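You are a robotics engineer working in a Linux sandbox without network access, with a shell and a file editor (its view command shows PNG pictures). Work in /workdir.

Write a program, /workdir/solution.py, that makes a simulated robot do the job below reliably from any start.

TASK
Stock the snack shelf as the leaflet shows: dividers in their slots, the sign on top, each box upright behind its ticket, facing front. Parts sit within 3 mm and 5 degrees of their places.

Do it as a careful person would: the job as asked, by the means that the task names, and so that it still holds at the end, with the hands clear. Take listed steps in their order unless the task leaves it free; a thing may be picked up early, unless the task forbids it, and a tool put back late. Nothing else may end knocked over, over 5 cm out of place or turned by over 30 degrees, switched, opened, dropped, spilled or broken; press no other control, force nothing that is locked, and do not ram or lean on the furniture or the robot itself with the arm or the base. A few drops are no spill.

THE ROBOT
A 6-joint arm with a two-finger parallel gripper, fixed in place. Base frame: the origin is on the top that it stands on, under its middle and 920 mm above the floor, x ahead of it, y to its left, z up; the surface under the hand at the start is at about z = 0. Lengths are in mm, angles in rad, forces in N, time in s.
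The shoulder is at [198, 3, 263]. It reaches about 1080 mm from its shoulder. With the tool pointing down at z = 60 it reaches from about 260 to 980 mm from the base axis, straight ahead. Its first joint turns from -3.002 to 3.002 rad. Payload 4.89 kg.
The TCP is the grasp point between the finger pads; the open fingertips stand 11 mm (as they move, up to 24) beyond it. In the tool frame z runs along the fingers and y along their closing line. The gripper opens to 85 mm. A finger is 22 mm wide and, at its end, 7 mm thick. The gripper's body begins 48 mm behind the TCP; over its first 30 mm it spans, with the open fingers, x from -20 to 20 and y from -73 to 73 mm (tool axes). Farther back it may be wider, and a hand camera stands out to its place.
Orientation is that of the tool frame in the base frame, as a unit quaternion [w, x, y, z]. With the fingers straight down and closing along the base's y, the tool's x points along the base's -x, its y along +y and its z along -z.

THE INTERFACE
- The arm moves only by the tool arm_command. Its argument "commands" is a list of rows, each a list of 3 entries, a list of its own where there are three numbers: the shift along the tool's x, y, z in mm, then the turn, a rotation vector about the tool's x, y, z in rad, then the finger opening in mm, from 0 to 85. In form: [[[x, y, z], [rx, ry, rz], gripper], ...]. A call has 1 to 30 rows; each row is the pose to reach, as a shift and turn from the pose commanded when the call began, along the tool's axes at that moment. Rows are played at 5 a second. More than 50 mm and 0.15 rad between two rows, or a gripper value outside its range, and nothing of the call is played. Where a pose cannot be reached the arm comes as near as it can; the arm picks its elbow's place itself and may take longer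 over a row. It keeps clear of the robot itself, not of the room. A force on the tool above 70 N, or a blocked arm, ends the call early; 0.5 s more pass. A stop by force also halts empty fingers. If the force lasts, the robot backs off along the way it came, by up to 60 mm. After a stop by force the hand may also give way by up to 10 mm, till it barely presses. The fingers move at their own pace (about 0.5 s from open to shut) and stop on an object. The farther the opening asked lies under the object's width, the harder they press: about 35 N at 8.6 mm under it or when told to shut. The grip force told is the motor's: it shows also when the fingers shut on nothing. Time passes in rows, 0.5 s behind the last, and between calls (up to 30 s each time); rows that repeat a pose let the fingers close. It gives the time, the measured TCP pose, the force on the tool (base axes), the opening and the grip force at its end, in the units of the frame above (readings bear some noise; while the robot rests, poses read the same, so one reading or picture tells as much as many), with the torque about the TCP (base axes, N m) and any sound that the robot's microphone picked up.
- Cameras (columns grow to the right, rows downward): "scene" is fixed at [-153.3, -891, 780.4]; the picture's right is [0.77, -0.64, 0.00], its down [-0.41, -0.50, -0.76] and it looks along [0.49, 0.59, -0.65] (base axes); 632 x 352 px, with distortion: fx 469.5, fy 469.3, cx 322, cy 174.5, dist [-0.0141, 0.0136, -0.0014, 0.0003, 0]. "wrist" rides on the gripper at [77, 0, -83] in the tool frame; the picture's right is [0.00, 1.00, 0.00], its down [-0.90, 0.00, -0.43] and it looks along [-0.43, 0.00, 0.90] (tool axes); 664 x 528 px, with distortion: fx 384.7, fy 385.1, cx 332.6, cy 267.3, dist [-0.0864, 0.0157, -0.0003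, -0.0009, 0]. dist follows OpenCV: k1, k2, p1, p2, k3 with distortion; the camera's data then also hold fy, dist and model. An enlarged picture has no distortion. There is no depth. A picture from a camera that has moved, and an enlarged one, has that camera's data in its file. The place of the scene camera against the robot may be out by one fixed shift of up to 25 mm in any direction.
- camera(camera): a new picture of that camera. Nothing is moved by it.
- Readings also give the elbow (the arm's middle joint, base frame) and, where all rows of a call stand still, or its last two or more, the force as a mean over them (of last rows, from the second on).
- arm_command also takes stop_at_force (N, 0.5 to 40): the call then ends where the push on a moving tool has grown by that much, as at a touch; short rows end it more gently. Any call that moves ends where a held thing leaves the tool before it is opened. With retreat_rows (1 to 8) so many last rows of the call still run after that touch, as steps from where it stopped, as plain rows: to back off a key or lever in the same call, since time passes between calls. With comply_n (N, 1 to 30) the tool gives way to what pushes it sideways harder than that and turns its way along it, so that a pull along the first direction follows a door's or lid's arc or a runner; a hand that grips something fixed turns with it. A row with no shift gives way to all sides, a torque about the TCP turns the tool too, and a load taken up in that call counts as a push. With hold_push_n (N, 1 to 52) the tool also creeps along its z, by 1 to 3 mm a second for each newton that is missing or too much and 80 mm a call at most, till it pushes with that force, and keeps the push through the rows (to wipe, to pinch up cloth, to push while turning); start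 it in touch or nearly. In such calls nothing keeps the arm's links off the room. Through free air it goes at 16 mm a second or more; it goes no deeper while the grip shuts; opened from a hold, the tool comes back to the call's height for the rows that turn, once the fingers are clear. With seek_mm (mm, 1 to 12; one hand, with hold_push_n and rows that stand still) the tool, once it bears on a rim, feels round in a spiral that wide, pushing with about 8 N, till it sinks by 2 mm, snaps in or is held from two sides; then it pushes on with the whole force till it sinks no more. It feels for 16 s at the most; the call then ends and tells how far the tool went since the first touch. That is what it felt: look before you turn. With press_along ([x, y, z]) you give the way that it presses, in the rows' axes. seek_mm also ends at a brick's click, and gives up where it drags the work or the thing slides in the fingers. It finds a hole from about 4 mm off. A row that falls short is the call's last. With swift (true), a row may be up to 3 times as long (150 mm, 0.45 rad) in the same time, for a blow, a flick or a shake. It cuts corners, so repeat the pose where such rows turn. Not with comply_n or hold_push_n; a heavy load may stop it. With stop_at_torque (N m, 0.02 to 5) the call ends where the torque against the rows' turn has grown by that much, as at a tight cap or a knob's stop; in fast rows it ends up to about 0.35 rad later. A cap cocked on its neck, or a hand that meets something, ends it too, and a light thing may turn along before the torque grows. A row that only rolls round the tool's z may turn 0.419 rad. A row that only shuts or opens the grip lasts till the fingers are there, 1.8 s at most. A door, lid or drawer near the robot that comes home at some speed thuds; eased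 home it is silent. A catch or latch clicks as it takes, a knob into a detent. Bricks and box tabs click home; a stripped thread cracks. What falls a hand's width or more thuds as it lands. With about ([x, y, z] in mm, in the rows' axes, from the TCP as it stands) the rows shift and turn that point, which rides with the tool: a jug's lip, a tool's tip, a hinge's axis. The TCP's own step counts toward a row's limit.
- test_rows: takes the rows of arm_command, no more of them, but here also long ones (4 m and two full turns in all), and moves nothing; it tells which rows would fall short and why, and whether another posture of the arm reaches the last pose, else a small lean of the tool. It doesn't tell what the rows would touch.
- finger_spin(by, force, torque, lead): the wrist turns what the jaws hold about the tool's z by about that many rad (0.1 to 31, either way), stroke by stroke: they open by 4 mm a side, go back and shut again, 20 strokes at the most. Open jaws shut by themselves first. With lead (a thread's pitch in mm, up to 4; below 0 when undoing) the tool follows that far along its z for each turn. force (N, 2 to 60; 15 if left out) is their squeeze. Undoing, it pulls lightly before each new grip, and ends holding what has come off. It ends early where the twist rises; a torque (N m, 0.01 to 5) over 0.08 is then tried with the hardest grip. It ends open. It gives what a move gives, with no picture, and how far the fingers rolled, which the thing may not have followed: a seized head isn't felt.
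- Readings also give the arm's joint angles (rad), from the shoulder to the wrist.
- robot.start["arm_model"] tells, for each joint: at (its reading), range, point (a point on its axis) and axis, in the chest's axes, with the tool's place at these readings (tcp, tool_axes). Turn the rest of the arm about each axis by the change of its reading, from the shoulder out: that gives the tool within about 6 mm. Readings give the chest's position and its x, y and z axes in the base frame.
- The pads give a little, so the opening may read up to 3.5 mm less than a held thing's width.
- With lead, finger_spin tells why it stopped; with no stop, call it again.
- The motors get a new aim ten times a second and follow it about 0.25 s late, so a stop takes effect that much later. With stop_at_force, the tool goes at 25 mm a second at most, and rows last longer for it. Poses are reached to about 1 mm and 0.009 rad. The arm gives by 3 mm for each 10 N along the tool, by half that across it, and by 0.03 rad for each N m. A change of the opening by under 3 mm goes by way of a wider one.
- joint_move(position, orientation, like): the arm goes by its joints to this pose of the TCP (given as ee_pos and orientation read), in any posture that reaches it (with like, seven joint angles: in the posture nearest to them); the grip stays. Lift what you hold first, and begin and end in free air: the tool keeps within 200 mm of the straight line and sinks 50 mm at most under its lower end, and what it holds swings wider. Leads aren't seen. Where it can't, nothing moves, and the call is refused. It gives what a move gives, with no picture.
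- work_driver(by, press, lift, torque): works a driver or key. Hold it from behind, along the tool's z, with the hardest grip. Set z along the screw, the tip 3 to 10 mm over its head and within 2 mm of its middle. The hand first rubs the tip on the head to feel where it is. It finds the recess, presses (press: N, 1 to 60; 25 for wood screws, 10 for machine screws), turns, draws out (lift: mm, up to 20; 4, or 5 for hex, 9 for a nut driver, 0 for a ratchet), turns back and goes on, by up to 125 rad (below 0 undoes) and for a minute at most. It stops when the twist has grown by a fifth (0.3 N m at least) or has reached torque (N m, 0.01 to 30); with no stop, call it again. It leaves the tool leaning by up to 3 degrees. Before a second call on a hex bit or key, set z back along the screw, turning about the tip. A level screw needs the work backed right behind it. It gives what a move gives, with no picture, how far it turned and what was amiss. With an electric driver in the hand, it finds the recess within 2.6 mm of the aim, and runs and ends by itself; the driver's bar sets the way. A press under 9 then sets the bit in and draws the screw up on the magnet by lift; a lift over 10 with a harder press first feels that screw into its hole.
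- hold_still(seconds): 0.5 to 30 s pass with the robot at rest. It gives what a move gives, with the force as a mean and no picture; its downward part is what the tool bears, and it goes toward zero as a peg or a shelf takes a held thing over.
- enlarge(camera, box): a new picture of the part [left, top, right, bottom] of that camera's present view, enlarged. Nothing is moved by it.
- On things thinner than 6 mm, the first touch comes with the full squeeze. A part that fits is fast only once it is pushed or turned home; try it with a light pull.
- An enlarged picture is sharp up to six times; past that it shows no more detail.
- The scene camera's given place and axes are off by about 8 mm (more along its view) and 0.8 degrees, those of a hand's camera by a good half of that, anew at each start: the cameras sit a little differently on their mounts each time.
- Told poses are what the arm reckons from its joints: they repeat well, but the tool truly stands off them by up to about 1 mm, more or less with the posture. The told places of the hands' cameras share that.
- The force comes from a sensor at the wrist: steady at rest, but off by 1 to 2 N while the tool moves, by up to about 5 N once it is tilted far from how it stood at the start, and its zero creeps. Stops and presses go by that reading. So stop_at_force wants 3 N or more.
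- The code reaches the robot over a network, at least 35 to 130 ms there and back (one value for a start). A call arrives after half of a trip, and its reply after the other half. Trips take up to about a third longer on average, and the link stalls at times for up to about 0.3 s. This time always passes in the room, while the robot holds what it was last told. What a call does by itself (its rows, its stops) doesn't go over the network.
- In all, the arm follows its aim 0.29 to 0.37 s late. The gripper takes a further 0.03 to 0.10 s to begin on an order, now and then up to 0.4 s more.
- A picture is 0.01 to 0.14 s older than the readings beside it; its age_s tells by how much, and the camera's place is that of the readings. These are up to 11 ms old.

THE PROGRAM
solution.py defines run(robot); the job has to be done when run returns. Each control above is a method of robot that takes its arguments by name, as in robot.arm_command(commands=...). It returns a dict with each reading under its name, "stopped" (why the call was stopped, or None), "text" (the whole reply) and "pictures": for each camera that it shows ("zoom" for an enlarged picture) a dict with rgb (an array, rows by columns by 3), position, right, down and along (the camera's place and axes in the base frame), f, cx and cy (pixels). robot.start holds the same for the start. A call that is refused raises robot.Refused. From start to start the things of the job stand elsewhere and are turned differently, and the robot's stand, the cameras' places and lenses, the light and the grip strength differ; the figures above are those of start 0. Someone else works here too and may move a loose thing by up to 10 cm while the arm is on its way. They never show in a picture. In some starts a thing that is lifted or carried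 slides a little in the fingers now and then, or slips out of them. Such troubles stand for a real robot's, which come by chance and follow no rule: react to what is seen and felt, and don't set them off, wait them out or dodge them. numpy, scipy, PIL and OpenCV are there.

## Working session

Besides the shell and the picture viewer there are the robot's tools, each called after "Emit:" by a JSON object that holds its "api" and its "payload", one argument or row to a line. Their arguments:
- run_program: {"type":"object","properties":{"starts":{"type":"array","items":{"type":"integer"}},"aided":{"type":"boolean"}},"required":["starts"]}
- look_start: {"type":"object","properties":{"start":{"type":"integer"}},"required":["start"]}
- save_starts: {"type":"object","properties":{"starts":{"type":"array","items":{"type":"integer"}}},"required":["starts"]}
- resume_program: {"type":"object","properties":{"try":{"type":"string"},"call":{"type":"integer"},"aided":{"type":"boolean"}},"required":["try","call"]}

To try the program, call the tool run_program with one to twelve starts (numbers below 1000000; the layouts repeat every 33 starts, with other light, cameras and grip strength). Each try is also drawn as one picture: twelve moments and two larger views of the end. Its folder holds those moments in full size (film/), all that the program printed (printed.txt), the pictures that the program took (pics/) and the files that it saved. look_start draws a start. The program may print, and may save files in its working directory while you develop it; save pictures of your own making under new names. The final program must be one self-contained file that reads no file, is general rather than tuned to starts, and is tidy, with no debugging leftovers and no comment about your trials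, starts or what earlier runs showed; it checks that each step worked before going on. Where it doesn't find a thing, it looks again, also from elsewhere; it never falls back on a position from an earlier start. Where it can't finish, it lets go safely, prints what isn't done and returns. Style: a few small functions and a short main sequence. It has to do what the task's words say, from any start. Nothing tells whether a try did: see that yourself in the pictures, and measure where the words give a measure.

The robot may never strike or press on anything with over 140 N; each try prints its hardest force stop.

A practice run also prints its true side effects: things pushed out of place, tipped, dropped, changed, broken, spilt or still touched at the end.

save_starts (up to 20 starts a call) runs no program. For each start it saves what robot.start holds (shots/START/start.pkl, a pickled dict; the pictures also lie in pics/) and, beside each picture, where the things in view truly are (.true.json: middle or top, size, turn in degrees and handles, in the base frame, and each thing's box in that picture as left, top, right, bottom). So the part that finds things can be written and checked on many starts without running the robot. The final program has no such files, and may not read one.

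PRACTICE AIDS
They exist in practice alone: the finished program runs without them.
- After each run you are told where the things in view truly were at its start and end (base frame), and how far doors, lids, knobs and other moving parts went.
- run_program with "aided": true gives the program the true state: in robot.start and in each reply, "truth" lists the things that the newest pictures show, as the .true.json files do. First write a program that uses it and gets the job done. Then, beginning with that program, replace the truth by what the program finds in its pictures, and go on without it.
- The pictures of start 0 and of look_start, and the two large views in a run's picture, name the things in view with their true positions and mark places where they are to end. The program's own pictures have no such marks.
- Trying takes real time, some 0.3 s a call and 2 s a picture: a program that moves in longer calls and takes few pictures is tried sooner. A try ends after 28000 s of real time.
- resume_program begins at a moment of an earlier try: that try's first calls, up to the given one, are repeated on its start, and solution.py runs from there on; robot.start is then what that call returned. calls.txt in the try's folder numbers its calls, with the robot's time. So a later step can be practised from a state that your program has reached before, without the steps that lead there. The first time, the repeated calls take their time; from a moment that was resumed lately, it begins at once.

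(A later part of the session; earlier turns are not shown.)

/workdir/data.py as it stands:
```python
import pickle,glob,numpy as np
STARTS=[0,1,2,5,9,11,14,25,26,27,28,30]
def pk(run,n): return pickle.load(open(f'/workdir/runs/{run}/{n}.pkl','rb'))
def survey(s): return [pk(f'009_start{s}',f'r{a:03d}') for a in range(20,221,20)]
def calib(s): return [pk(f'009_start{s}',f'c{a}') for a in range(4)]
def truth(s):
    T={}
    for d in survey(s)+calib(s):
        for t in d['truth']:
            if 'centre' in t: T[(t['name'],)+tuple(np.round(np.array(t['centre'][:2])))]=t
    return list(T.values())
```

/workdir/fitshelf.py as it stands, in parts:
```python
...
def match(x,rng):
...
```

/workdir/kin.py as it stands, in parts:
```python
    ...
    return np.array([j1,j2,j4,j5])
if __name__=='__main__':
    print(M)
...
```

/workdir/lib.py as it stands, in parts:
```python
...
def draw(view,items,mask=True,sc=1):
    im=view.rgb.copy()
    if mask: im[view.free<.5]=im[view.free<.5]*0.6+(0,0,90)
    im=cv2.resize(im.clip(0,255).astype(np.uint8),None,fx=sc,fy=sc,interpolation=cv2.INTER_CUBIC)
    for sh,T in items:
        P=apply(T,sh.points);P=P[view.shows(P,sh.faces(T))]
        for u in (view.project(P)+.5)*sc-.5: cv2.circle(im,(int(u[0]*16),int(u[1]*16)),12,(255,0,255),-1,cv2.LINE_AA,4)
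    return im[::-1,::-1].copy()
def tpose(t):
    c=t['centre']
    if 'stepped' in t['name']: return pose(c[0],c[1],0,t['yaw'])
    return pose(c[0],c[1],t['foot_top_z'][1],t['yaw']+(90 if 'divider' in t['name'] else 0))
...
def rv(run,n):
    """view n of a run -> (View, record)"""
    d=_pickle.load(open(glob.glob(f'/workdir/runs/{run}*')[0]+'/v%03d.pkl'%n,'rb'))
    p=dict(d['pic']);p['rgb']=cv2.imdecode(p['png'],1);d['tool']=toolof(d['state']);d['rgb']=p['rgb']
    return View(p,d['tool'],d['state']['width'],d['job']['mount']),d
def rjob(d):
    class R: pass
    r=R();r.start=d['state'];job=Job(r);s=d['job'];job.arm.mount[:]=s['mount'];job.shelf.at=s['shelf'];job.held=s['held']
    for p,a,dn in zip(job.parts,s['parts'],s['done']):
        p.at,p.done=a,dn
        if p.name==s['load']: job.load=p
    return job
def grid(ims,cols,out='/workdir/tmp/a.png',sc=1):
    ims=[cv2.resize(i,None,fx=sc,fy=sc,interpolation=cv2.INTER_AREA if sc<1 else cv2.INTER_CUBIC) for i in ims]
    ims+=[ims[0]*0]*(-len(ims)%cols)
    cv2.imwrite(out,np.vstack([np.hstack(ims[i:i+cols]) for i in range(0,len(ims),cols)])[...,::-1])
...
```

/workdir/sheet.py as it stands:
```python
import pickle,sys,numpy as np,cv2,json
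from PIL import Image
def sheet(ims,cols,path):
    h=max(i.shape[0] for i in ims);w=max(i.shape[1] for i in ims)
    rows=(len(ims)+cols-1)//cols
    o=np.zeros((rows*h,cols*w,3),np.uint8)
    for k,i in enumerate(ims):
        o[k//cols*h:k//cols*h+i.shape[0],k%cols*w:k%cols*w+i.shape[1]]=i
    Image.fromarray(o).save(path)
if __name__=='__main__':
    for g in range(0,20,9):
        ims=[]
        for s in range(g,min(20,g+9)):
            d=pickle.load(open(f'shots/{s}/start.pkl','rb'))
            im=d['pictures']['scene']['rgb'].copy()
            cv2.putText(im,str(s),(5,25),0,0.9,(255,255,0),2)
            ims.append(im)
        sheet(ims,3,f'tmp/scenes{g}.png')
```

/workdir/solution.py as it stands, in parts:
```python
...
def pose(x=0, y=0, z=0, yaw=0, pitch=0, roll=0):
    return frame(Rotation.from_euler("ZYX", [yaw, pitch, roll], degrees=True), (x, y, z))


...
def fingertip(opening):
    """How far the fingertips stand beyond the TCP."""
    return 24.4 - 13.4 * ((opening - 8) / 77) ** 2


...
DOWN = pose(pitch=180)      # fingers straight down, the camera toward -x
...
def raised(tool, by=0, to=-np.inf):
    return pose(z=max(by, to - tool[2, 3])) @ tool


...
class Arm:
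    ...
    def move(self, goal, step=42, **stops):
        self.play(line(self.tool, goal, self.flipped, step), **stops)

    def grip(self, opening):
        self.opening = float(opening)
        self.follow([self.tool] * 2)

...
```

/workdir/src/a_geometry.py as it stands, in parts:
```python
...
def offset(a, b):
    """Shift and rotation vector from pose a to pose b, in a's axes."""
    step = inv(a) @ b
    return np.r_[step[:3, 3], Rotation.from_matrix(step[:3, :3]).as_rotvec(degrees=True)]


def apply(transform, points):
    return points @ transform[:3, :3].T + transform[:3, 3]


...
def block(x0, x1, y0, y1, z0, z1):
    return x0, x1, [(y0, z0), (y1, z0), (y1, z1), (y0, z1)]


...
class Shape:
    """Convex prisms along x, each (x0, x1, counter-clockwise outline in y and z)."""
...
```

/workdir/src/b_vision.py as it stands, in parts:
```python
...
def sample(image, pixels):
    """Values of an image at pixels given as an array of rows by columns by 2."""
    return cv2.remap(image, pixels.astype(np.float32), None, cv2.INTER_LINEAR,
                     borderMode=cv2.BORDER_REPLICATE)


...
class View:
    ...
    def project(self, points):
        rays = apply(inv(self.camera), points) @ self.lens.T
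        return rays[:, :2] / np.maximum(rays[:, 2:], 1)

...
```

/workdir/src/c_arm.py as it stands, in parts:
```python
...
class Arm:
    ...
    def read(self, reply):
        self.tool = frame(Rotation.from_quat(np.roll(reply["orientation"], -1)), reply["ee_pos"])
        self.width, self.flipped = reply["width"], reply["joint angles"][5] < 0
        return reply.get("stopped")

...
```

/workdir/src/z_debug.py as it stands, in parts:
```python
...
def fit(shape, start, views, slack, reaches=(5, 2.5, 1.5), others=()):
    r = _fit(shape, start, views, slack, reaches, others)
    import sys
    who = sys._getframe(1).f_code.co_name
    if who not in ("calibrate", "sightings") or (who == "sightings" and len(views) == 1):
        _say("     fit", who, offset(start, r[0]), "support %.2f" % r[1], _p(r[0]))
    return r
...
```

```bash
cd /workdir && cat > lg.sh <<'E'
#!/bin/sh
# lg.sh RUN FROM TO : a compact piece of a log
sed -n "/^== $2/,/^== $3/p" runs/$1/log.txt | grep -v "^        err" | sed -e 's/stopped in row \([0-9]*\): the force on the tool changed.*/TOUCH \1/' -e 's/arm_c //' -e 's/  */ /g' | cut -c1-${4:-170}
E
chmod +x lg.sh; ./lg.sh 014_start5 sign cocoa 400
```

```text
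== sign (514.9 348.5 149.3 | -93.5) real 691 cpu 63
 plan flip False lean 0 pick [ 38.3 0. 9.1 0. -20. 0. ] at (514.9 348.5 149.3 | -93.5)
 #282 n=20 t=418 [441.3, 391.1, 214.4] F [0.4, 0.3, -0.4] w 60.8 0.0 
 #283 view 72
 fit sightings [ 2. -0.6 -0.1 -0. 0. 0.3] support 0.54 (515.6 359.5 149.2 | 86.8)
 fit sightings [-2. 0.6 -0.1 0. -0. 0.3] support 0.54 (515.6 359.5 149.2 | -93.2)
 plan flip False lean 0 pick [ 38.3 0. 9.1 0. -20. 0. ] at (515.6 359.5 149.2 | -93.2)
 #285 n=2 t=420 [439.7, 402.2, 215.5] F [1.0, 0.5, 0.3] w 60.8 0.1 
 #286 view 73
 fit sightings [ 1.2 -0.2 -0.1 -0. 0. 0.1] support 0.55 (515.9 359.2 149.1 | 86.8)
 fit sightings [-1.2 0.2 -0.1 0. -0. 0.1] support 0.55 (515.9 359.2 149.1 | -93.2)
 #287 n=6 t=424 [518.4, 397.1, 215.2] F [0.5, 0.9, 0.0] w 17.9 0.0 
 #288 n=4 t=427 [517.8, 397.5, 184.9] F [0.8, 1.0, 0.1] w 17.9 0.0 
 #289 n=10 t=430 [517.7, 397.8, 140.3] F [0.9, 0.6, 0.1] w 17.9 0.1 
 #290 n=3 t=431 [517.7, 397.8, 140.4] F [0.6, 0.7, 0.7] w 3.9 23.2 
 #291 n=5 t=433 [517.6, 397.7, 165.1] F [1.0, 0.9, -0.4] w 3.9 23.2 
 #292 view 74
 #294 n=15 t=437 [440.3, 26.6, 269.0] F [0.9, 0.9, -0.7] w 3.9 23.0 
 #295 view 75
 fit check_hold [ 0.2 0.2 0.5 -0. -1.7 -0. ] support 0.63 (441.0 -11.9 278.9 | -89.2)
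 fit track_shelf [ 0.2 -0.5 -0.1 -0. -0. -0.1] support 0.81 (368.6 -12.8 0.5 | -89.5)
 #296 n=3 t=438 [436.7, 26.9, 269.2] F [0.8, 1.1, -0.9] w 3.9 23.3 
 #297 n=24 t=441 [438.2, 26.2, 248.1] F [0.4, 1.5, 1.3] w 3.9 23.5 TOUCH 10
 SEEK clock: 456.1 | ee_pos: [435.8, 21.9, 168.8] | orientation: [0.12, 0.695, 0.699, -0.118] | contact_force: [1.0, 1.2, -0.2] | mean force: [0.72, 1.17, 3.39] | ft_torque: [-0.15, 0.14, -0.04] | width: 3.9 | grasp_force: 23.0 | joint angles: [-0.086, 0.014, 0.0, 2.405, 2.452, 1.908, 1.475] | elbow: [67.1, 6.2, 688.1] | joints allow a turn about the tool's z of: [1.571, -4.538] | the tool went si
 #298 n=10 t=456 [435.8, 21.9, 168.8] F [1.0, 1.2, -0.2] w 3.9 23.0 
 lower True short [ 4.6 -1.9 -49.5 0.1 -1.1 -0.2]
 #299 n=3 t=458 [435.8, 21.9, 168.8] F [0.8, 0.7, 0.5] w 14.0 0.1 
 #300 n=5 t=459 [435.3, 21.4, 213.3] F [0.5, 0.9, -0.9] w 14.0 0.0 
 #302 n=3 t=461 [358.1, 21.0, 242.5] F [1.1, 1.0, -0.3] w 60.5 0.1 
 #303 view 76
 fit verify [-1.1 0.2 -2.3 2.2 -1.1 -0.9] support 0.34 (438.8 -10.7 225.3 | -90.2)
!! TROUBLE sign it is not in its place
== pretzels (458.3 408.7 104.1 | -94.5) real 766 cpu 66
 plan flip False lean 0 pick [0. 0. 8.7 0. 0. 0. ] at (458.3 408.7 104.1 | -94.5)
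 #305 n=14 t=465 [458.5, 409.0, 170.6] F [-0.1, 0.7, 0.4] w 60.5 0.1 
 #306 view 77
 fit sightings [ 0.6 -0.2 -0.1 -0. 0. -0.5] support 0.82 (458.1 406.6 104.0 | -93.8)
 fit sightings [-0.5 0.2 -0.1 0. -0. -0.4] support 0.72 (458.1 406.6 104.0 | 86.3)
 #307 n=2 t=467 [457.9, 406.2, 170.7] F [0.1, 1.0, -0.3] w 44.5 0.1 
 #308 n=4 t=468 [458.2, 406.4, 140.0] F [0.2, 1.1, 0.3] w 44.5 0.1 
 #309 n=10 t=471 [458.3, 406.3, 95.5] F [0.3, 0.9, 0.6] w 44.5 0.1 
 #310 n=3 t=473 [458.4, 406.4, 96.0] F [-0.4, 0.7, 2.6] w 26.3 15.9 
 #311 n=5 t=475 [458.1, 406.3, 120.4] F [0.3, 0.6, -1.2] w 26.3 16.1 
 #312 view 78
 held truth - belief [ 0.9 1.8 -1.1] -94.0 0
 TRUTH pretzel box [459.0, 409.0, 54.0] -94.0 -> [459.0, 408.0, 78.0] -94.0 0
 #314 n=12 t=478 [387.2, 139.9, 229.3] F [0.6, 1.3, -1.0] w 26.3 15.9 
 #315 view 79
 held truth - belief [0.8 2.2 0. ] -90.0 0
 TRUTH pretzel box [459.0, 408.0, 78.0] -94.0 -> [388.0, 142.0, 188.0] -90.0 0
 fit check_hold [ 1.1 -0.1 -6.1 0. -1.3 -0. ] support 0.61 (387.1 138.8 231.9 | -89.5)
 fit track_shelf [ 0.7 -0.3 -0.1 0. -0. -0. ] support 0.81 (368.8 -13.2 0.5 | -89.4)
 #316 n=2 t=479 [388.6, 140.4, 229.6] F [0.3, 0.5, -0.9] w 26.3 15.9 
 #317 n=19 t=482 [387.4, 139.6, 202.6] F [0.1, 0.9, -1.3] w 26.3 15.3 TOUCH 8
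 lower False short [ 0.5 -0.2 26.7 -0.3 -0. 0.3]
 #319 n=3 t=483 [387.7, 140.7, 236.2] F [0.0, 0.5, -1.3] w 26.3 16.1 
 #320 view 80
 held truth - belief [1.3 4.6 6.2] -89.0 3
 TRUTH pretzel box [388.0, 142.0, 188.0] -90.0 -> [389.0, 144.0, 195.0] -89.0 3
 fit check_hold [ 0.7 0.7 6.4 0. 0. -0. ] support 0.67 (388.3 138.9 245.2 | -89.5)
 fit track_shelf [ 0.5 -0.3 -0.1 0. -0. -0. ] support 0.81 (368.8 -13.1 0.6 | -89.4)
 #321 n=2 t=484 [386.9, 141.2, 236.1] F [0.2, 0.2, -1.5] w 26.3 15.9 
 #322 n=21 t=487 [386.9, 141.1, 200.2] F [0.2, 1.0, -0.2] w 26.3 15.2 TOUCH 9
 lower False short [-0.1 0. 30.6 0.1 -0.3 0.3]
 #324 n=3 t=488 [387.0, 141.5, 230.5] F [0.1, 0.8, -1.4] w 26.3 16.2 
 #325 view 81
 held truth - belief [0.4 6.1 0.5] -89.0 5
 TRUTH pretzel box [389.0, 144.0, 195.0] -89.0 -> [388.0, 146.0, 190.0] -89.0 5
 fit check_hold [ 0.2 0.1 0.5 -0. 0.5 0. ] support 0.65 (387.7 139.4 240.0 | -89.5)
 fit track_shelf [ 0.7 0. -0. 0. -0. -0. ] support 0.80 (369.2 -13.3 0.6 | -89.4)
 #326 n=2 t=490 [387.1, 141.6, 229.8] F [0.0, 0.6, -1.3] w 26.3 15.9 
 #327 n=20 t=492 [387.3, 140.3, 199.3] F [0.6, 0.7, -1.0] w 26.3 16.4 TOUCH 8
 lower False short [ 0.6 0.2 30.3 -0. -0.2 -0.1]
 #329 n=3 t=493 [386.8, 141.7, 229.5] F [0.0, 1.2, -1.3] w 26.3 16.0 
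 #330 view 82
 held truth - belief [-0.5 5.9 -0. ] -89.0 6
 fit check_hold [ 0.3 0.1 0.5 -0. 0.5 0. ] support 0.64 (387.7 139.3 239.6 | -89.0)
 fit track_shelf [ 0.6 -0. -0. 0. -0. -0. ] support 0.81 (369.1 -13.2 0.6 | -89.4)
 #331 n=2 t=495 [386.9, 141.9, 230.0] F [0.0, 0.5, -1.5] w 26.3 15.3 
 #332 n=20 t=497 [386.8, 141.4, 198.9] F [-0.1, 1.1, -0.4] w 26.3 15.7 TOUCH 8
 lower False short [-0.2 -0.1 30.4 0.1 -0.3 -0.2]
!! TROUBLE pretzels it does not go in
 #334 n=13 t=500 [456.2, 410.0, 146.3] F [0.0, 0.5, -0.5] w 26.3 16.2 
 #335 n=2 t=502 [458.1, 408.3, 146.3] F [0.5, 1.1, -0.6] w 26.3 16.1 
 #336 n=18 t=504 [457.0, 408.9, 99.1] F [0.1, 1.1, 0.2] w 26.3 16.0 TOUCH 12
 lower True short [ 0. -0.4 5.2 0. 0.2 -0. ]
 #337 n=3 t=506 [457.0, 408.9, 99.1] F [-0.1, 1.2, 0.1] w 40.9 0.1 
 #338 n=5 t=508 [456.6, 408.8, 143.8] F [-0.1, 0.7, -0.8] w 40.9 0.0 
== pretzels (458.1 406.6 104.0 | -93.8) real 845 cpu 67
 plan flip False lean 0 pick [0. 0. 8.7 0. 0. 0. ] at (458.1 406.6 104.0 | -93.8)
 #340 n=2 t=509 [457.9, 406.7, 170.5] F [0.1, 0.6, -0.4] w 60.8 0.0 
 #341 view 83
 TRUTH pretzel box [387.0, 146.0, 189.0] -89.0 -> [458.0, 416.0, 54.0] -94.0 0
 fit sightings [ 2.4 1.1 -0. -0. -0. 2.6] support 0.53 (459.0 411.6 104.0 | -92.5)
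 fit sightings [-2.4 -1. -0. 0. 0. 2.4] support 0.52 (458.9 411.7 104.0 | 87.3)
 #342 n=2 t=511 [459.2, 412.4, 170.2] F [0.4, 0.5, -0.2] w 44.8 0.0 
 #343 n=4 t=513 [459.2, 410.8, 140.8] F [0.5, 0.5, 0.2] w 44.8 0.1 
 #344 n=11 t=516 [459.1, 412.4, 95.7] F [0.1, 0.8, 0.0] w 44.8 0.1 
 #345 n=3 t=517 [459.1, 412.3, 95.9] F [0.0, 1.0, 0.8] w 26.3 15.1 
 #346 n=5 t=519 [459.3, 412.1, 120.3] F [0.2, 0.5, -1.1] w 26.3 15.6 
 #347 view 84
 held truth - belief [0.4 3.7 0. ] -92.0 0
 TRUTH pretzel box [458.0, 416.0, 54.0] -94.0 -> [460.0, 416.0, 79.0] -92.0 0
 #349 n=12 t=522 [387.5, 140.0, 230.4] F [0.4, 1.0, -0.7] w 26.3 15.7 
 #350 view 85
 held truth - belief [ 0.8 2.9 -0.1] -90.0 1
 TRUTH pretzel box [460.0, 416.0, 79.0] -92.0 -> [388.0, 143.0, 189.0] -90.0 1
 fit check_hold [ 0.6 0.7 -8.4 0. -0.7 -0. ] support 0.64 (388.2 139.4 230.7 | -89.6)
 fit track_shelf [ 0.5 0.2 -0. 0. -0. -0. ] support 0.82 (369.4 -13.1 0.6 | -89.4)
 #351 n=2 t=524 [387.7, 140.1, 230.2] F [0.4, 1.0, -0.7] w 26.3 15.7 
 #352 n=18 t=526 [388.2, 139.0, 203.0] F [0.1, 0.7, -0.8] w 26.3 15.1 TOUCH 8
 lower False short [ 0.8 0.9 24.7 0. -0.3 0.3]
 #354 n=3 t=527 [386.4, 140.2, 237.7] F [0.4, 0.5, -1.3] w 26.3 15.2 
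 #355 view 86
 held truth - belief [-0.2 5.2 9. ] -90.0 3
 TRUTH pretzel box [388.0, 143.0, 189.0] -90.0 -> [387.0, 145.0, 197.0] -90.0 3
 fit check_hold [ 1.2 -0.2 0.9 0. 1.4 -0. ] support 0.73 (386.8 138.3 238.9 | -89.7)
 fit track_shelf [ 0.6 -0.1 -0.1 0. -0. -0. ] support 0.82 (369.1 -13.2 0.6 | -89.4)
 #356 n=3 t=529 [387.1, 141.5, 237.9] F [0.1, 0.7, -0.9] w 26.3 15.8 
 #357 n=20 t=531 [387.7, 140.2, 201.7] F [0.0, 0.5, -1.0] w 26.3 15.3 TOUCH 10
 lower False short [ 0.7 0.5 24.4 0. -0.1 -0.3]
 #359 n=3 t=533 [386.7, 141.9, 237.6] F [-0.2, 0.8, -1.0] w 26.3 16.2 
 #360 view 87
 held truth - belief [-0.2 6. 8.1] -89.0 5
 fit check_hold [1.4 0.1 2. 0. 2.2 0. ] support 0.71 (387.2 138.7 240.9 | -89.6)
 fit track_shelf [ 0.8 -0.2 -0. 0. -0. -0. ] support 0.82 (369.0 -13.3 0.6 | -89.4)
 #361 n=3 t=534 [387.7, 141.6, 237.0] F [-0.3, 0.3, -0.5] w 26.3 15.8 
 #362 n=20 t=537 [386.4, 141.6, 199.7] F [0.4, 1.2, -0.9] w 26.3 16.0 TOUCH 10
 lower False short [ 0.4 -0.6 24.5 0.3 0.1 0.3]
 #364 n=3 t=538 [387.3, 143.3, 236.4] F [0.1, 0.5, -1.2] w 26.3 15.5 
 #365 view 88
 held truth - belief [0.4 7. 7.2] -90.0 5
 fit check_hold [ 0.5 0. 5.9 -0. 0.5 0. ] support 0.65 (387.9 139.8 245.7 | -89.5)
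 fit track_shelf [ 0.5 -0.1 -0. -0. -0. -0. ] support 0.81 (369.0 -13.1 0.6 | -89.3)
 #366 n=2 t=540 [387.1, 143.3, 236.0] F [0.1, 0.5, -1.0] w 26.3 16.1 
 #367 n=21 t=542 [387.3, 142.2, 197.7] F [0.4, 0.8, -1.2] w 26.3 15.5 TOUCH 10
 lower False short [ 0.4 0.3 28.5 -0.1 -0. -0.2]
!! TROUBLE pretzels it does not go in
 #369 n=13 t=546 [457.1, 415.5, 145.7] F [0.4, 1.0, -0.7] w 26.3 15.4 
 #370 n=2 t=547 [459.4, 415.4, 145.3] F [0.2, 0.9, -0.6] w 26.3 15.4 
 #371 n=18 t=550 [457.5, 415.4, 99.0] F [-0.3, 1.8, 0.3] w 26.3 15.0 TOUCH 13
 lower True short [-0.3 -1.1 4.3 0. 0.1 -0.1]
 #372 n=3 t=551 [457.6, 415.4, 99.0] F [0.0, 1.2, 0.0] w 40.9 0.1 
 #373 n=5 t=553 [457.5, 415.2, 143.9] F [0.5, 1.1, 0.0] w 40.9 0.0 
== wafers (405.7 416.0 100.2 | 88.5) real 922 cpu 68
 plan flip False lean 7 pick [0. 0. 2.7 0. 0. 0. ] at (405.7 416.0 100.2 | 88.5)
 #375 n=24 t=560 [411.2, 415.6, 169.7] F [0.7, 0.9, -0.3] w 60.8 0.1 
 #376 n=4 t=561 [406.3, 416.6, 172.4] F [-0.1, 0.8, -0.5] w 60.8 0.2 
 #377 view 89
 TRUTH pretzel box [388.0, 147.0, 197.0] -90.0 -> [459.0, 421.0, 58.0] -92.0 5
 fit sightings [-0.2 -0.8 -0.1 -0. 0. 2.3] support 0.76 (405.0 415.8 100.1 | 89.3)
 fit sightings [ 0.3 0.8 -0.1 0. -0. 2.4] support 0.67 (405.0 415.7 100.1 | -90.7)
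 fit sightings [-1.6 1.6 -0. 0. 0. -0.4] support 0.32 (419.7 412.6 100.2 | -107.1)
 fit sightings [ 5.3 -0.2 -0. -0. -0. -2.1] support 0.31 (419.4 416.5 100.2 | 71.3)
 #378 n=2 t=563 [404.8, 414.9, 172.5] F [0.4, 1.0, -0.4] w 44.8 0.0 
 #379 n=4 t=564 [404.7, 416.6, 142.0] F [0.1, 0.5, 0.2] w 44.8 0.1 
 #380 n=10 t=567 [404.7, 415.4, 97.7] F [0.2, 0.6, 0.0] w 44.8 0.1 
 #381 n=3 t=569 [404.8, 415.3, 98.1] F [-0.4, 0.5, 3.1] w 24.4 12.8 
 #382 n=5 t=571 [404.9, 415.5, 122.6] F [-0.3, 1.2, -1.0] w 24.4 12.1 
 #383 view 90
 held truth - belief [ 0.2 0.4 -0.3] 89.0 0
 TRUTH wafer box [406.0, 416.0, 52.0] 89.0 -> [405.0, 416.0, 77.0] 89.0 0
 #385 n=24 t=577 [326.7, 289.4, 227.8] F [0.0, 1.6, -0.9] w 24.4 12.5 
 #386 n=13 t=580 [377.1, 53.9, 232.2] F [-0.4, 1.0, -0.5] w 24.4 13.2 
 #387 view 91
 held truth - belief [ 0.5 -0.1 -0.2] -89.0 7
 TRUTH wafer box [405.0, 416.0, 77.0] 89.0 -> [383.0, 54.0, 187.0] -89.0 7
 fit check_hold [ 0.1 1.1 0.3 0. -0.2 -0. ] support 0.50 (377.8 53.7 235.3 | -89.4)
 fit track_shelf [-0.1 -0.1 -0.1 0. -0. -0. ] support 0.80 (369.0 -12.5 0.5 | -89.4)
 #388 n=2 t=582 [376.3, 54.5, 232.0] F [0.3, 1.0, -0.4] w 24.4 12.9 
 #389 n=20 t=586 [376.8, 54.4, 172.7] F [0.5, 0.7, 0.8] w 24.4 12.4 TOUCH 17
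 lower True short [-0.1 0.6 0.1 -0.1 0. 0.2]
 #390 n=3 t=587 [376.8, 54.4, 172.7] F [0.1, 0.6, 0.3] w 40.0 0.0 
 #391 n=5 t=589 [376.3, 54.6, 217.6] F [-0.2, 0.8, -0.6] w 40.0 0.1 
 #393 n=2 t=590 [377.5, 54.2, 248.6] F [0.6, 1.1, -0.3] w 59.9 0.1 
 #394 view 92
 TRUTH wafer box [383.0, 54.0, 187.0] -89.0 -> [390.0, 54.0, 126.0] -90.0 0
 fit verify [ 1.6 -0.5 -1.3 -1.9 1.4 -1. ] support 0.55 (388.2 52.6 173.3 | -90.3)
== cocoa (419.5 -416.0 108.2 | -90.5) real 973 cpu 70
```

View /workdir/runs/014_start4/film.png

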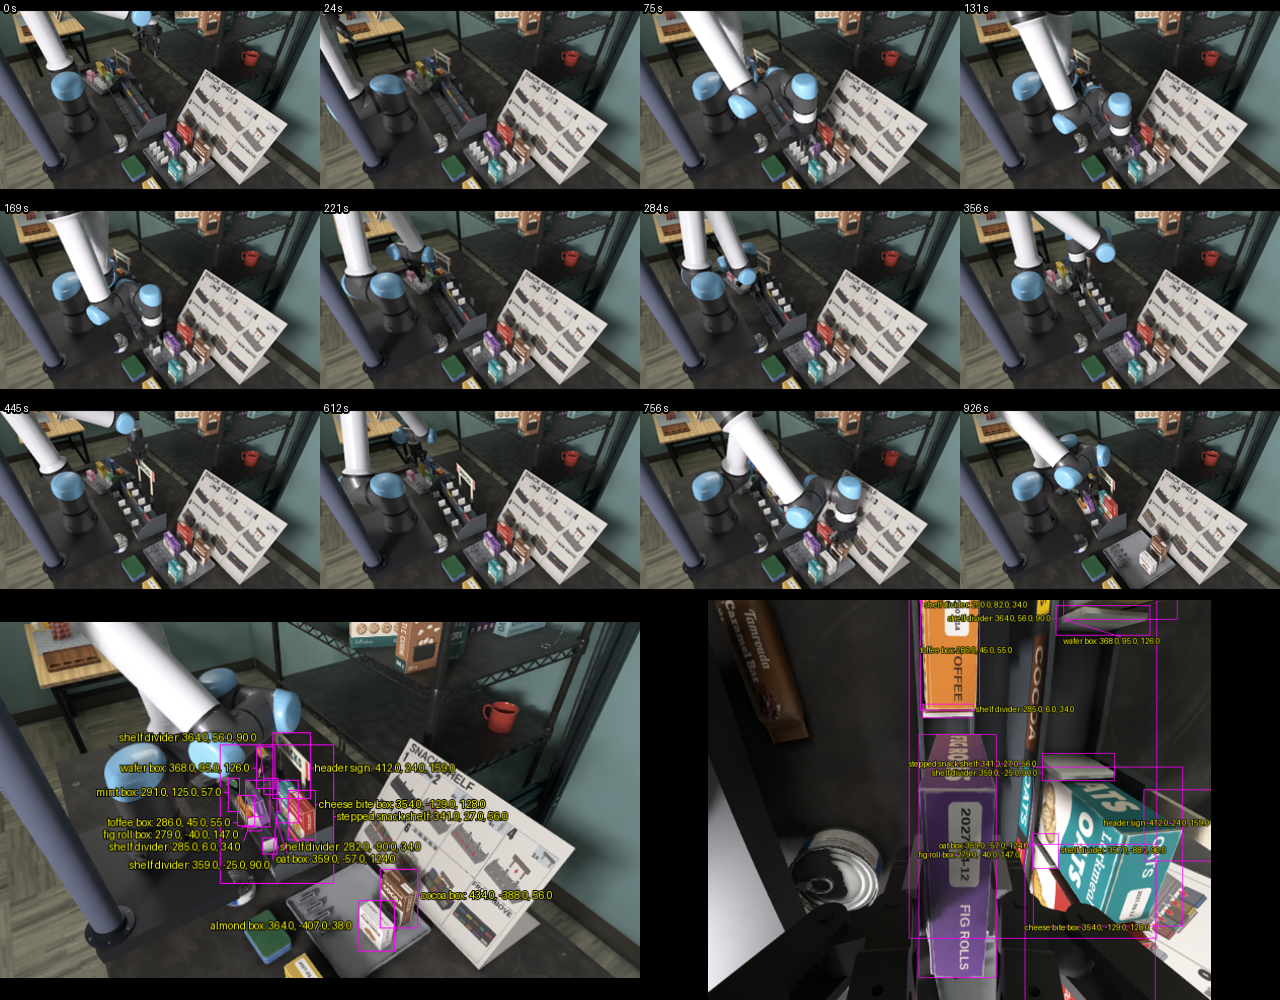

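```bash
cd /workdir && python -c "
from lib import *
ims=[]
for n,k in [(72,8),(75,8),(77,9),(79,9),(89,10),(91,10)]:
    v,d=rv('014_start5',n);j=rjob(d);s=j.parts[k]
    T=d['tool']@j.held if j.load else s.at
    tr=[tpose(t) for t in d['truth'] if s.name[:4] in t['name'] and 'yaw' in t]
    if tr and not j.load: T=tr[0]
    ims.append(draw(v,[(s.shape,T)],n==72))
grid(ims,3,sc=.93)"
```

```text
(no output)
```

View /workdir/tmp/a.png

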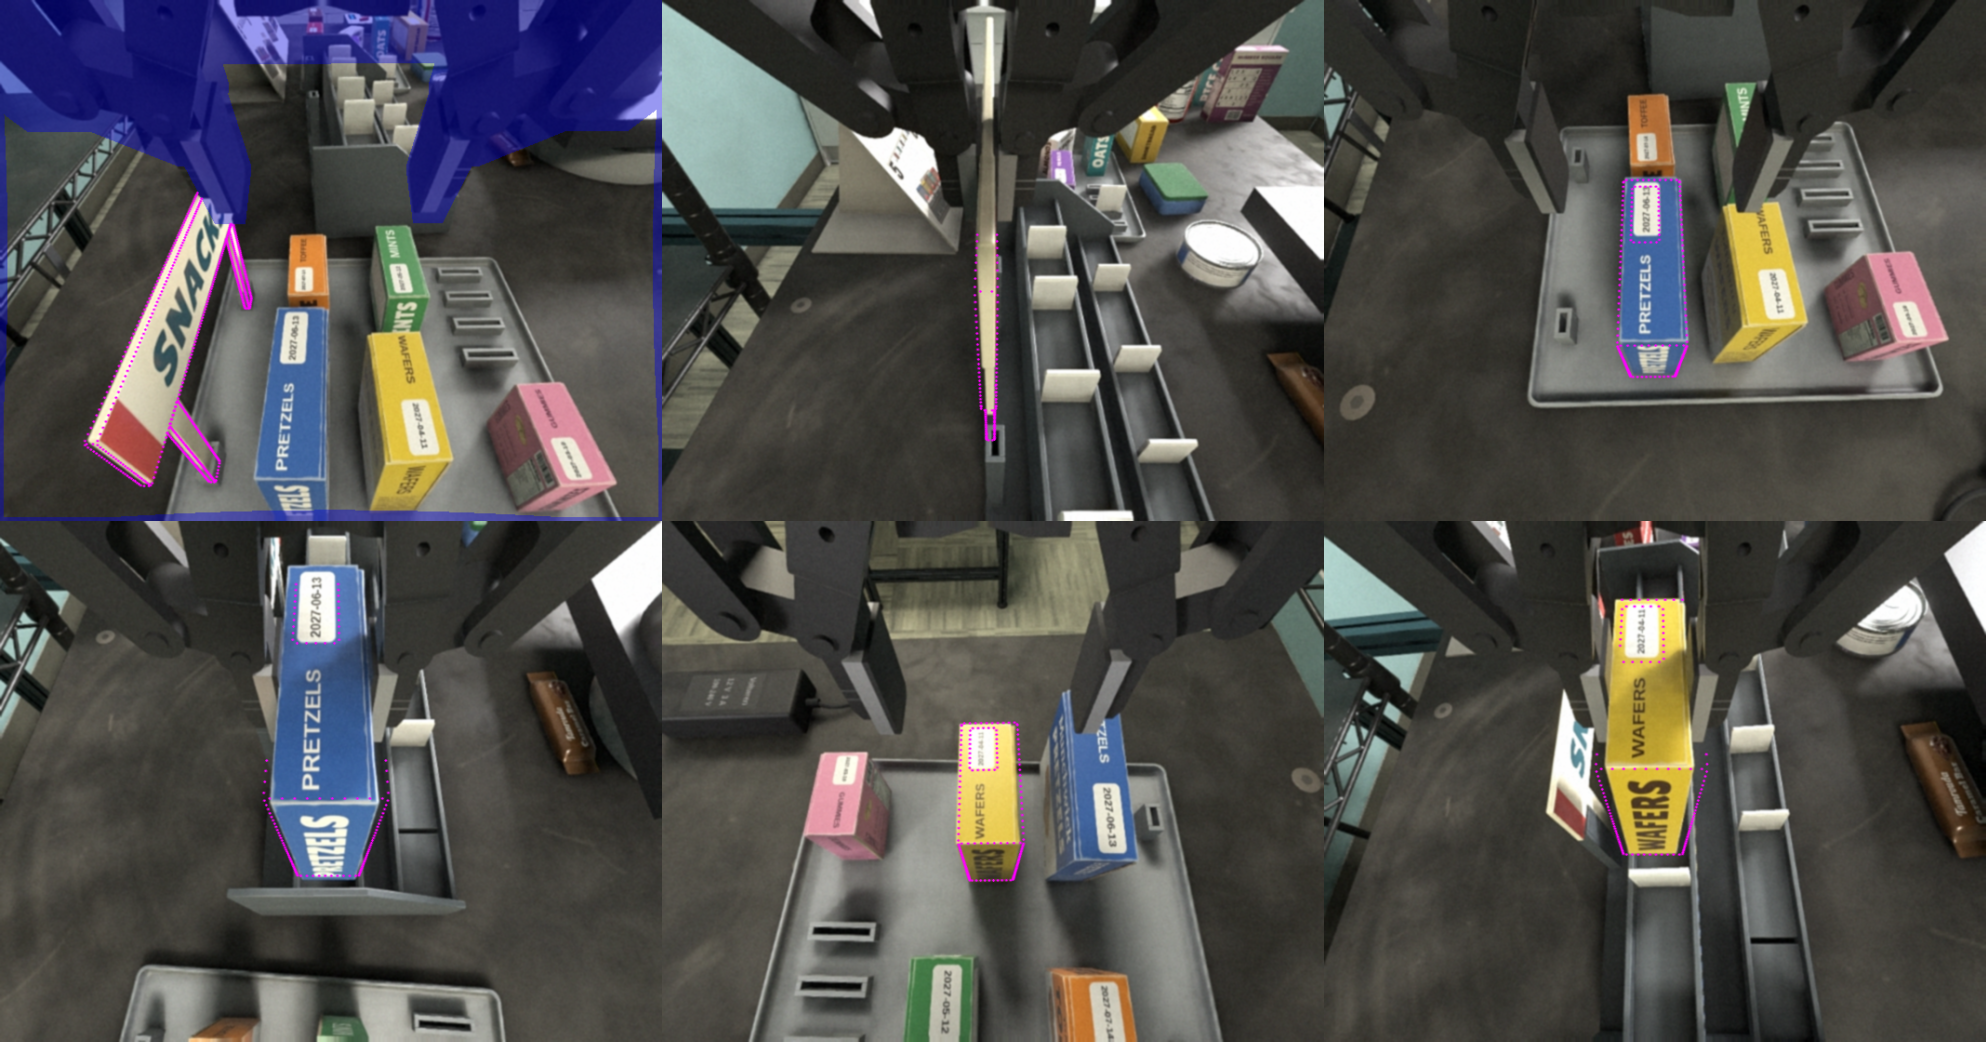

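```bash
cd /workdir && cat > t7.py <<'E'
from lib import *
import re
def approach_views(run):
    out=[];name=None;lines=open(f'runs/{run}/log.txt').read().split('\n')
    for i,l in enumerate(lines):
        if l.startswith('== '): name=l[3:l.index(' (')] if ' (' in l else l[3:].split(' None')[0]
        m=re.match(r'\s+#\d+ view (\d+)',l)
        if m:
            nxt=[x for x in lines[i+1:i+8] if 'TRUTH' not in x and 'held truth' not in x]
            if nxt and 'fit ' in nxt[0]: out.append((name,int(m.group(1)),nxt[0].split()[1]))
    return out
if __name__=='__main__':
  ims=[]
  for run in ['014_start5','014_start4']:
    seen=set()
    for name,n,kind in approach_views(run):
        if kind!='sightings' or 'divider' in name or name=='sign' or name in seen: continue
        seen.add(name);v,d=rv(run,n);j=rjob(d);p=[p for p in j.parts if p.name==name][0]
        tr=[tpose(t) for t in d['truth'] if name[:3] in t['name'] and 'yaw' in t]
        w,_,h=p.size;sh=Shape([block(-w/2,w/2,-15,15,-h,0)])
        T,sup=fit(sh,tr[0] if tr else p.at,[v],(1,1,.3,0,0,1),(1.5,1))
        print(run,name,n,offset(tr[0],T) if tr else None,sup)
        gx,gy=np.meshgrid(np.arange(-50,50,.125),np.arange(20,-20,-.125))
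        px=v.project(apply(T,np.c_[gx.ravel(),gy.ravel(),0*gx.ravel()])).reshape(*gx.shape,2)
        im=sample(v.rgb,px).clip(0,255).astype(np.uint8)
        lum=im.min(2).astype(float);lab=(lum>0.5*(np.percentile(lum,97)+np.median(lum)))&(abs(gx)<w/2-1.2)&(abs(gy)<13)
        lab=cv2.morphologyEx(lab.astype(np.uint8),cv2.MORPH_OPEN,np.ones((13,13)));lab=cv2.morphologyEx(lab,cv2.MORPH_CLOSE,np.ones((31,31)))
        nl,L,st,_=cv2.connectedComponentsWithStats(lab)
        if nl>1:
            k=1+st[1:,4].argmax();m=L==k;print('    label x %.1f %.1f y %.1f %.1f'%(gx[m].min(),gx[m].max(),gy[m].min(),gy[m].max()),'w',w,'frac %.3f %.3f'%(gx[m].min()/w,gx[m].max()/w))
        for x in range(-50,50,10): im[:8,(x+50)*8]=(255,0,0)
        for x in (-w/2,w/2): im[:30,int((x+50)*8)]=(255,0,255)
        ims.append(im)
  grid(ims,4,sc=.6)
E
python t7.py
```

```text
014_start5 pretzels 77 [ 1.39 -0.59  0.01 -0.    0.   -0.03] 0.6938115362109071
    label x 8.4 41.1 y -3.8 9.8 w 88 frac 0.095 0.467
014_start5 wafers 89 [-0.27  0.89 -0.04 -0.    0.    0.16] 0.7701061115807075
    label x 5.5 31.8 y -3.8 10.5 w 66 frac 0.083 0.481
014_start5 cocoa 93 [ 0.08  0.21  0.02 -0.    0.    0.1 ] 0.792244776975813
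    label x 6.5 33.4 y -3.5 10.0 w 72 frac 0.090 0.464
014_start5 oats 106 [ 0.1   0.4   0.01 -0.   -0.    0.18] 0.8531530416757324
    label x 4.5 25.1 y -3.8 9.8 w 54 frac 0.083 0.465
014_start5 cheese bites 110 None 0.8357405784238484
    label x -35.8 -6.8 y -3.5 9.9 w 78 frac -0.458 -0.087
014_start5 gummies 114 [ 1.06  0.27  0.03 -0.   -0.   -0.01] 0.8079799840626737
    label x -24.4 -3.9 y -3.4 10.1 w 54 frac -0.451 -0.072
014_start5 mints 118 [ 0.7   0.04  0.05 -0.    0.    0.09] 0.8197654599549488
    label x -34.1 -5.0 y -3.5 9.9 w 78 frac -0.438 -0.064
014_start5 toffee 122 [ 1.31 -0.03  0.02 -0.   -0.   -0.01] 0.8513314261599199
    label x -29.9 -5.2 y -3.5 9.9 w 66 frac -0.453 -0.080
014_start5 fig rolls 126 [-0.15 -0.13  0.01 -0.    0.   -0.15] 0.8463839483707577
    label x -41.0 -8.0 y -3.8 10.0 w 88 frac -0.466 -0.091
014_start5 almonds 133 [ 0.78 -0.03 -0.05 -0.   -0.    0.24] 0.8581337782823982
    label x -34.8 34.8 y -12.9 12.9 w 72 frac -0.483 0.483
014_start4 pretzels 50 [ 0.35  0.86 -0.1  -0.   -0.   -0.24] 0.8177878967392405
    label x 8.0 40.4 y -3.5 9.8 w 88 frac 0.091 0.459
014_start4 wafers 63 [ 0.27  0.75 -0.09  0.   -0.   -0.26] 0.8881986986891427
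    label x 6.0 30.1 y -3.4 9.8 w 66 frac 0.091 0.456
014_start4 cocoa 74 [-0.22  0.51 -0.06 -0.   -0.    0.46] 0.7866347626100397
    label x 6.4 33.0 y -3.5 9.9 w 72 frac 0.089 0.458
014_start4 oats 87 None 0.7869627411038709
    label x 4.5 24.5 y -3.2 9.8 w 54 frac 0.083 0.454
014_start4 cheese bites 91 None 0.8559975951176535
    label x -35.6 -6.8 y -3.5 9.8 w 78 frac -0.457 -0.087
014_start4 gummies 95 [ 0.38  0.69 -0.03 -0.   -0.   -0.38] 0.8008058486781853
    label x -24.4 -4.1 y -3.4 10.0 w 54 frac -0.451 -0.076
014_start4 mints 99 [ 0.24  0.77 -0.05 -0.   -0.   -0.36] 0.8216528078299181
    label x -35.5 -6.6 y -3.4 9.9 w 78 frac -0.455 -0.085
014_start4 toffee 103 [-0.13  0.93 -0.07 -0.    0.   -0.13] 0.805037519753131
    label x -30.0 -5.6 y -3.1 9.9 w 66 frac -0.455 -0.085
014_start4 fig rolls 107 [ 0.12  0.79 -0.08 -0.   -0.    0.27] 0.8678516581316617
    label x -40.5 -8.2 y -3.5 9.6 w 88 frac -0.460 -0.094
```

View /workdir/tmp/a.png

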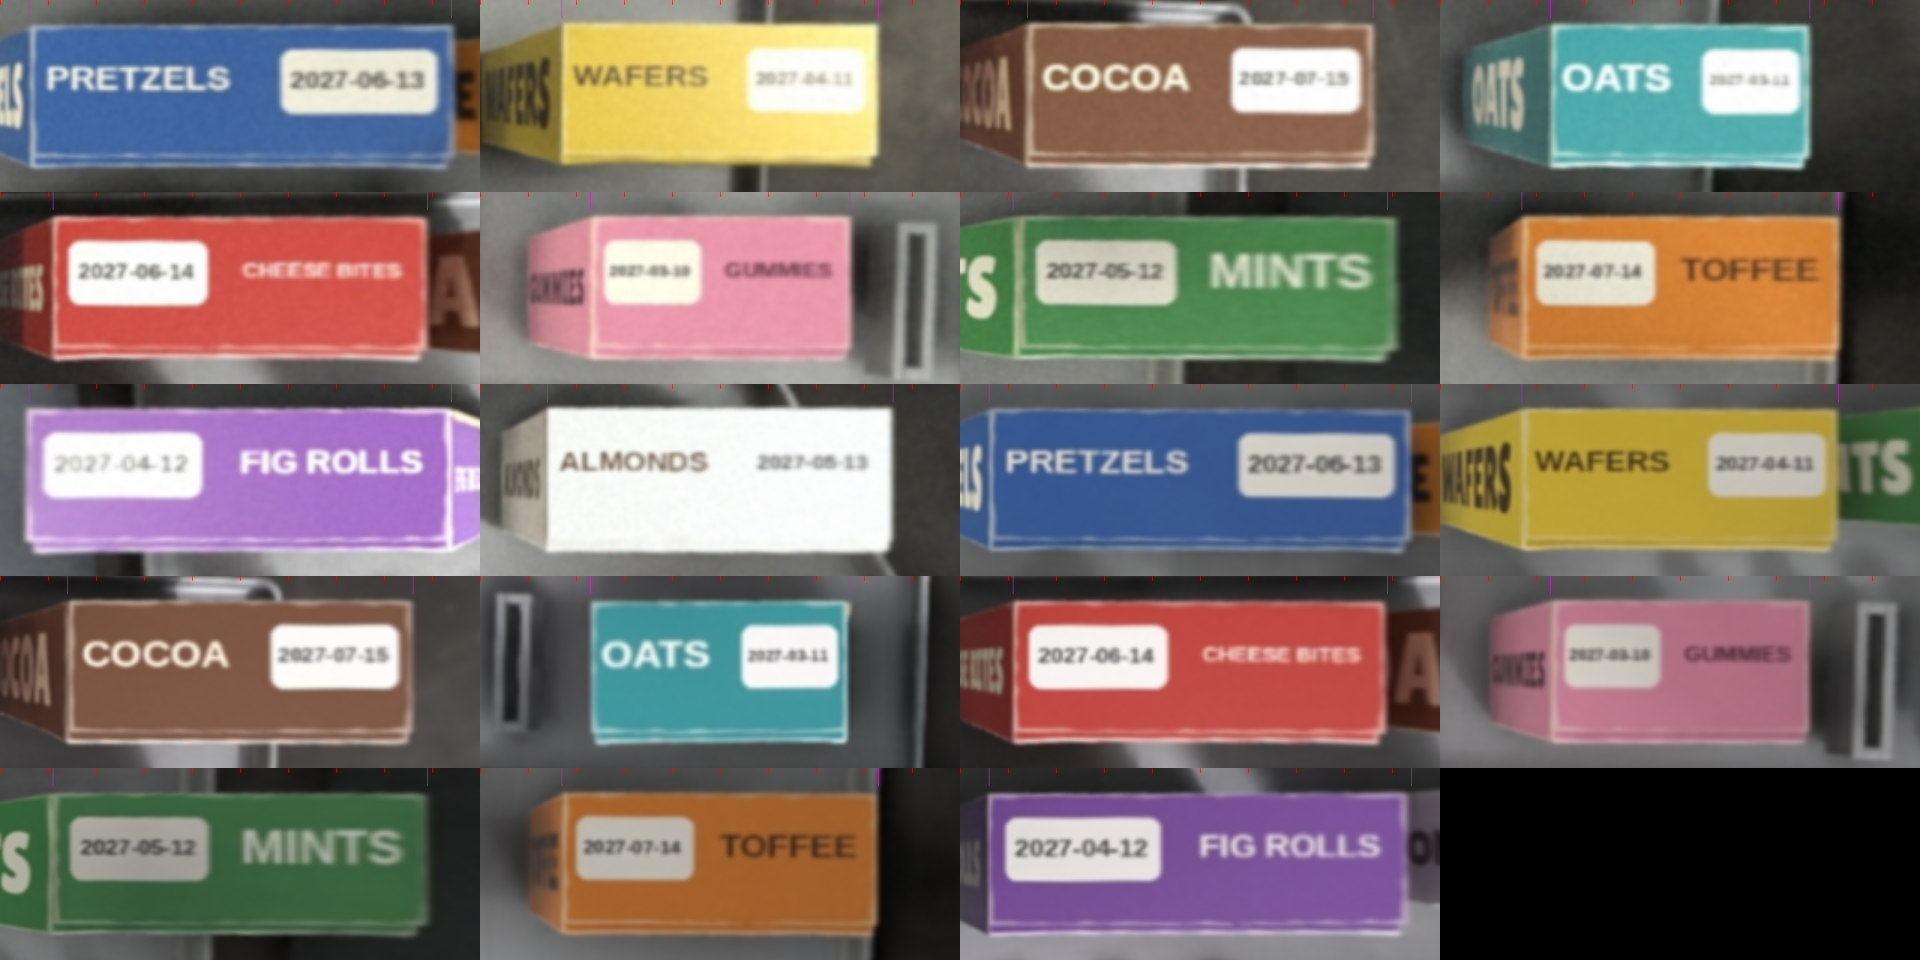

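```bash
cd /workdir && cat src/[a-d]_*.py > solution.py && cat >> solution.py <<'E'

def run(robot):
    arm = Arm(robot)
    boxes = [("wafer", 307, 446.5, -83, 100), ("pretzel", 378, 458, -81, 104), ("gummy", 234, 445, -78, 64), ("toffee", 397, 346, -78, 70),
             ("cocoa", 436, -405, -87, 108), ("almond", 364, -407, -88, 72), ("fig", 361, -293, -92, 78)]
    for name, x, y, yaw, top in boxes:
        g = pose(x, y, top - 20, yaw + 180) @ DOWN @ pose(z=-fingertip(30))
        arm.opening = 44
        arm.move(raised(arm.tool, to=230)); arm.move(raised(g, to=230)); arm.move(raised(g, 40)); arm.move(g, 6, stop_at_force=8)
        out = []
        for ask in ((29, 28, 27.5, 27, 26.5, 26, 25.5, 25, 24.5, 24, 23, 22, 21, 27, 26) if name == "wafer" else (27, 26, 25, 23, 21, 0, 26)):
            arm.opening = ask
            r = robot.arm_command(commands=[[[0, 0, 0], [0, 0, 0], ask]] * 5)
            out.append("%g:%.1f/%.1f%s" % (ask, r["width"], r["grasp_force"], "".join(" [" + l + "]" for l in r["text"].split("\n") if "sound" in l or "heard" in l)))
        print(name, *out)
        arm.grip(44)
    arm.move(raised(arm.tool, to=230))
E
```

```text
(no output)
```

Emit:
{"api": "run_program", "payload": {
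  "starts": [4],
  "aided": true
}}

```text
start 4: the program ran to its end; ended at 169 s after 93 calls; force stops 0; side effects: snack gummy broken; snack wafer broken; snack toffee broken; snack fig broken; picture: runs/015_start4/film.png
truly, at the start (base frame, mm): stepped snack shelf middle [342.0, 27.0, 56.0], turned -93.0 degrees; gummy box middle [234.0, 445.0, 34.0], turned -78.0 degrees; shelf divider middle [247.0, 372.0, 30.0], turned -80.0 degrees; mint box middle [326.0, 334.0, 39.0], turned -79.0 degrees; shelf divider middle [252.0, 342.0, 30.0], turned -80.0 degrees; toffee box middle [397.0, 346.0, 37.0], turned -78.0 degrees; shelf divider middle [290.0, -345.0, 30.0], turned -89.0 degrees; fig roll box middle [361.0, -293.0, 41.0], turned -92.0 degrees; shelf divider middle [290.0, -315.0, 30.0], turned -89.0 degrees; almond box middle [364.0, -407.0, 38.0], turned -88.0 degrees; pretzel box middle [378.0, 458.0, 54.0], turned -81.0 degrees; shelf divider middle [257.0, 313.0, 30.0], turned -80.0 degrees; wafer box middle [307.0, 446.0, 52.0], turned -83.0 degrees; shelf divider middle [262.0, 283.0, 30.0], turned -80.0 degrees; cocoa box middle [436.0, -405.0, 56.0], turned -87.0 degrees; shelf divider middle [289.0, -285.0, 30.0], turned -89.0 degrees
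truly, at the end (base frame, mm): stepped snack shelf middle [342.0, 27.0, 56.0], turned -93.0 degrees; shelf divider middle [290.0, -345.0, 30.0], turned -89.0 degrees; fig roll box middle [361.0, -293.0, 41.0], turned -92.0 degrees; shelf divider middle [290.0, -315.0, 30.0], turned -89.0 degrees; almond box middle [365.0, -407.0, 38.0], turned -88.0 degrees; shelf divider middle [267.0, 282.0, 30.0], turned -80.0 degrees; cocoa box middle [435.0, -405.0, 56.0], turned -87.0 degrees; shelf divider middle [289.0, -285.0, 30.0], turned -89.0 degrees; oat box middle [292.0, -419.0, 50.0], turned -87.0 degrees; shelf divider middle [288.0, -255.0, 30.0], turned -89.0 degrees; cheese bite box middle [433.0, -291.0, 54.0], turned -90.0 degrees; stock tray middle [357.0, -350.0, 8.0], turned -89.0 degrees; snack shelf leaflet middle [585.0, -370.0, 133.0], turned -90.0 degrees; sponge middle [170.0, -295.0, 16.0]; shortbread box middle [183.0, -475.0, 38.0], turned -87.0 degrees; can of tuna middle [167.0, -145.0, 19.0], turned -90.0 degrees
wafer 29:29.6/2.5 28:29.6/4.6 27.5:29.6/4.6 27:29.6/5.1 26.5:29.2/8.0 26:29.2/8.1 25.5:28.1/8.5 25:28.1/8.2 24.5:28.1/8.8 24:27.2/9.8 23:26.9/10.4 22:25.7/11.9 21:25.7/11.5 27:26.9/0.1 26:26.9/0.1
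pretzel 27:28.7/5.6 26:28.7/6.0 25:28.4/9.9 23:28.1/16.6 21:28.1/16.4 0:25.2/27.6 26:26.9/1.7
gummy 27:27.5/2.1 26:26.9/2.2 25:27.5/0.0 23:23.1/1.2 21:21.9/3.8 0:11.2/24.1 26:26.0/0.1
toffee 27:29.2/4.6 26:28.7/7.7 25:28.4/8.8 23:28.4/13.9 21:26.9/17.5 0:23.6/27.2 26:25.7/0.1
cocoa 27:28.7/5.9 26:28.7/5.7 25:28.4/10.7 23:28.1/16.1 21:28.1/16.8 0:25.2/27.8 26:26.4/2.9
almond 27:29.2/4.1 26:28.7/7.2 25:28.4/8.5 23:28.1/13.6 21:27.5/16.0 0:26.0/25.4 26:27.2/4.3
fig 27:27.5/1.4 26:26.9/1.9 25:26.0/3.4 23:24.8/5.3 21:22.8/7.0 0:11.2/29.0 26:26.4/0.0
```

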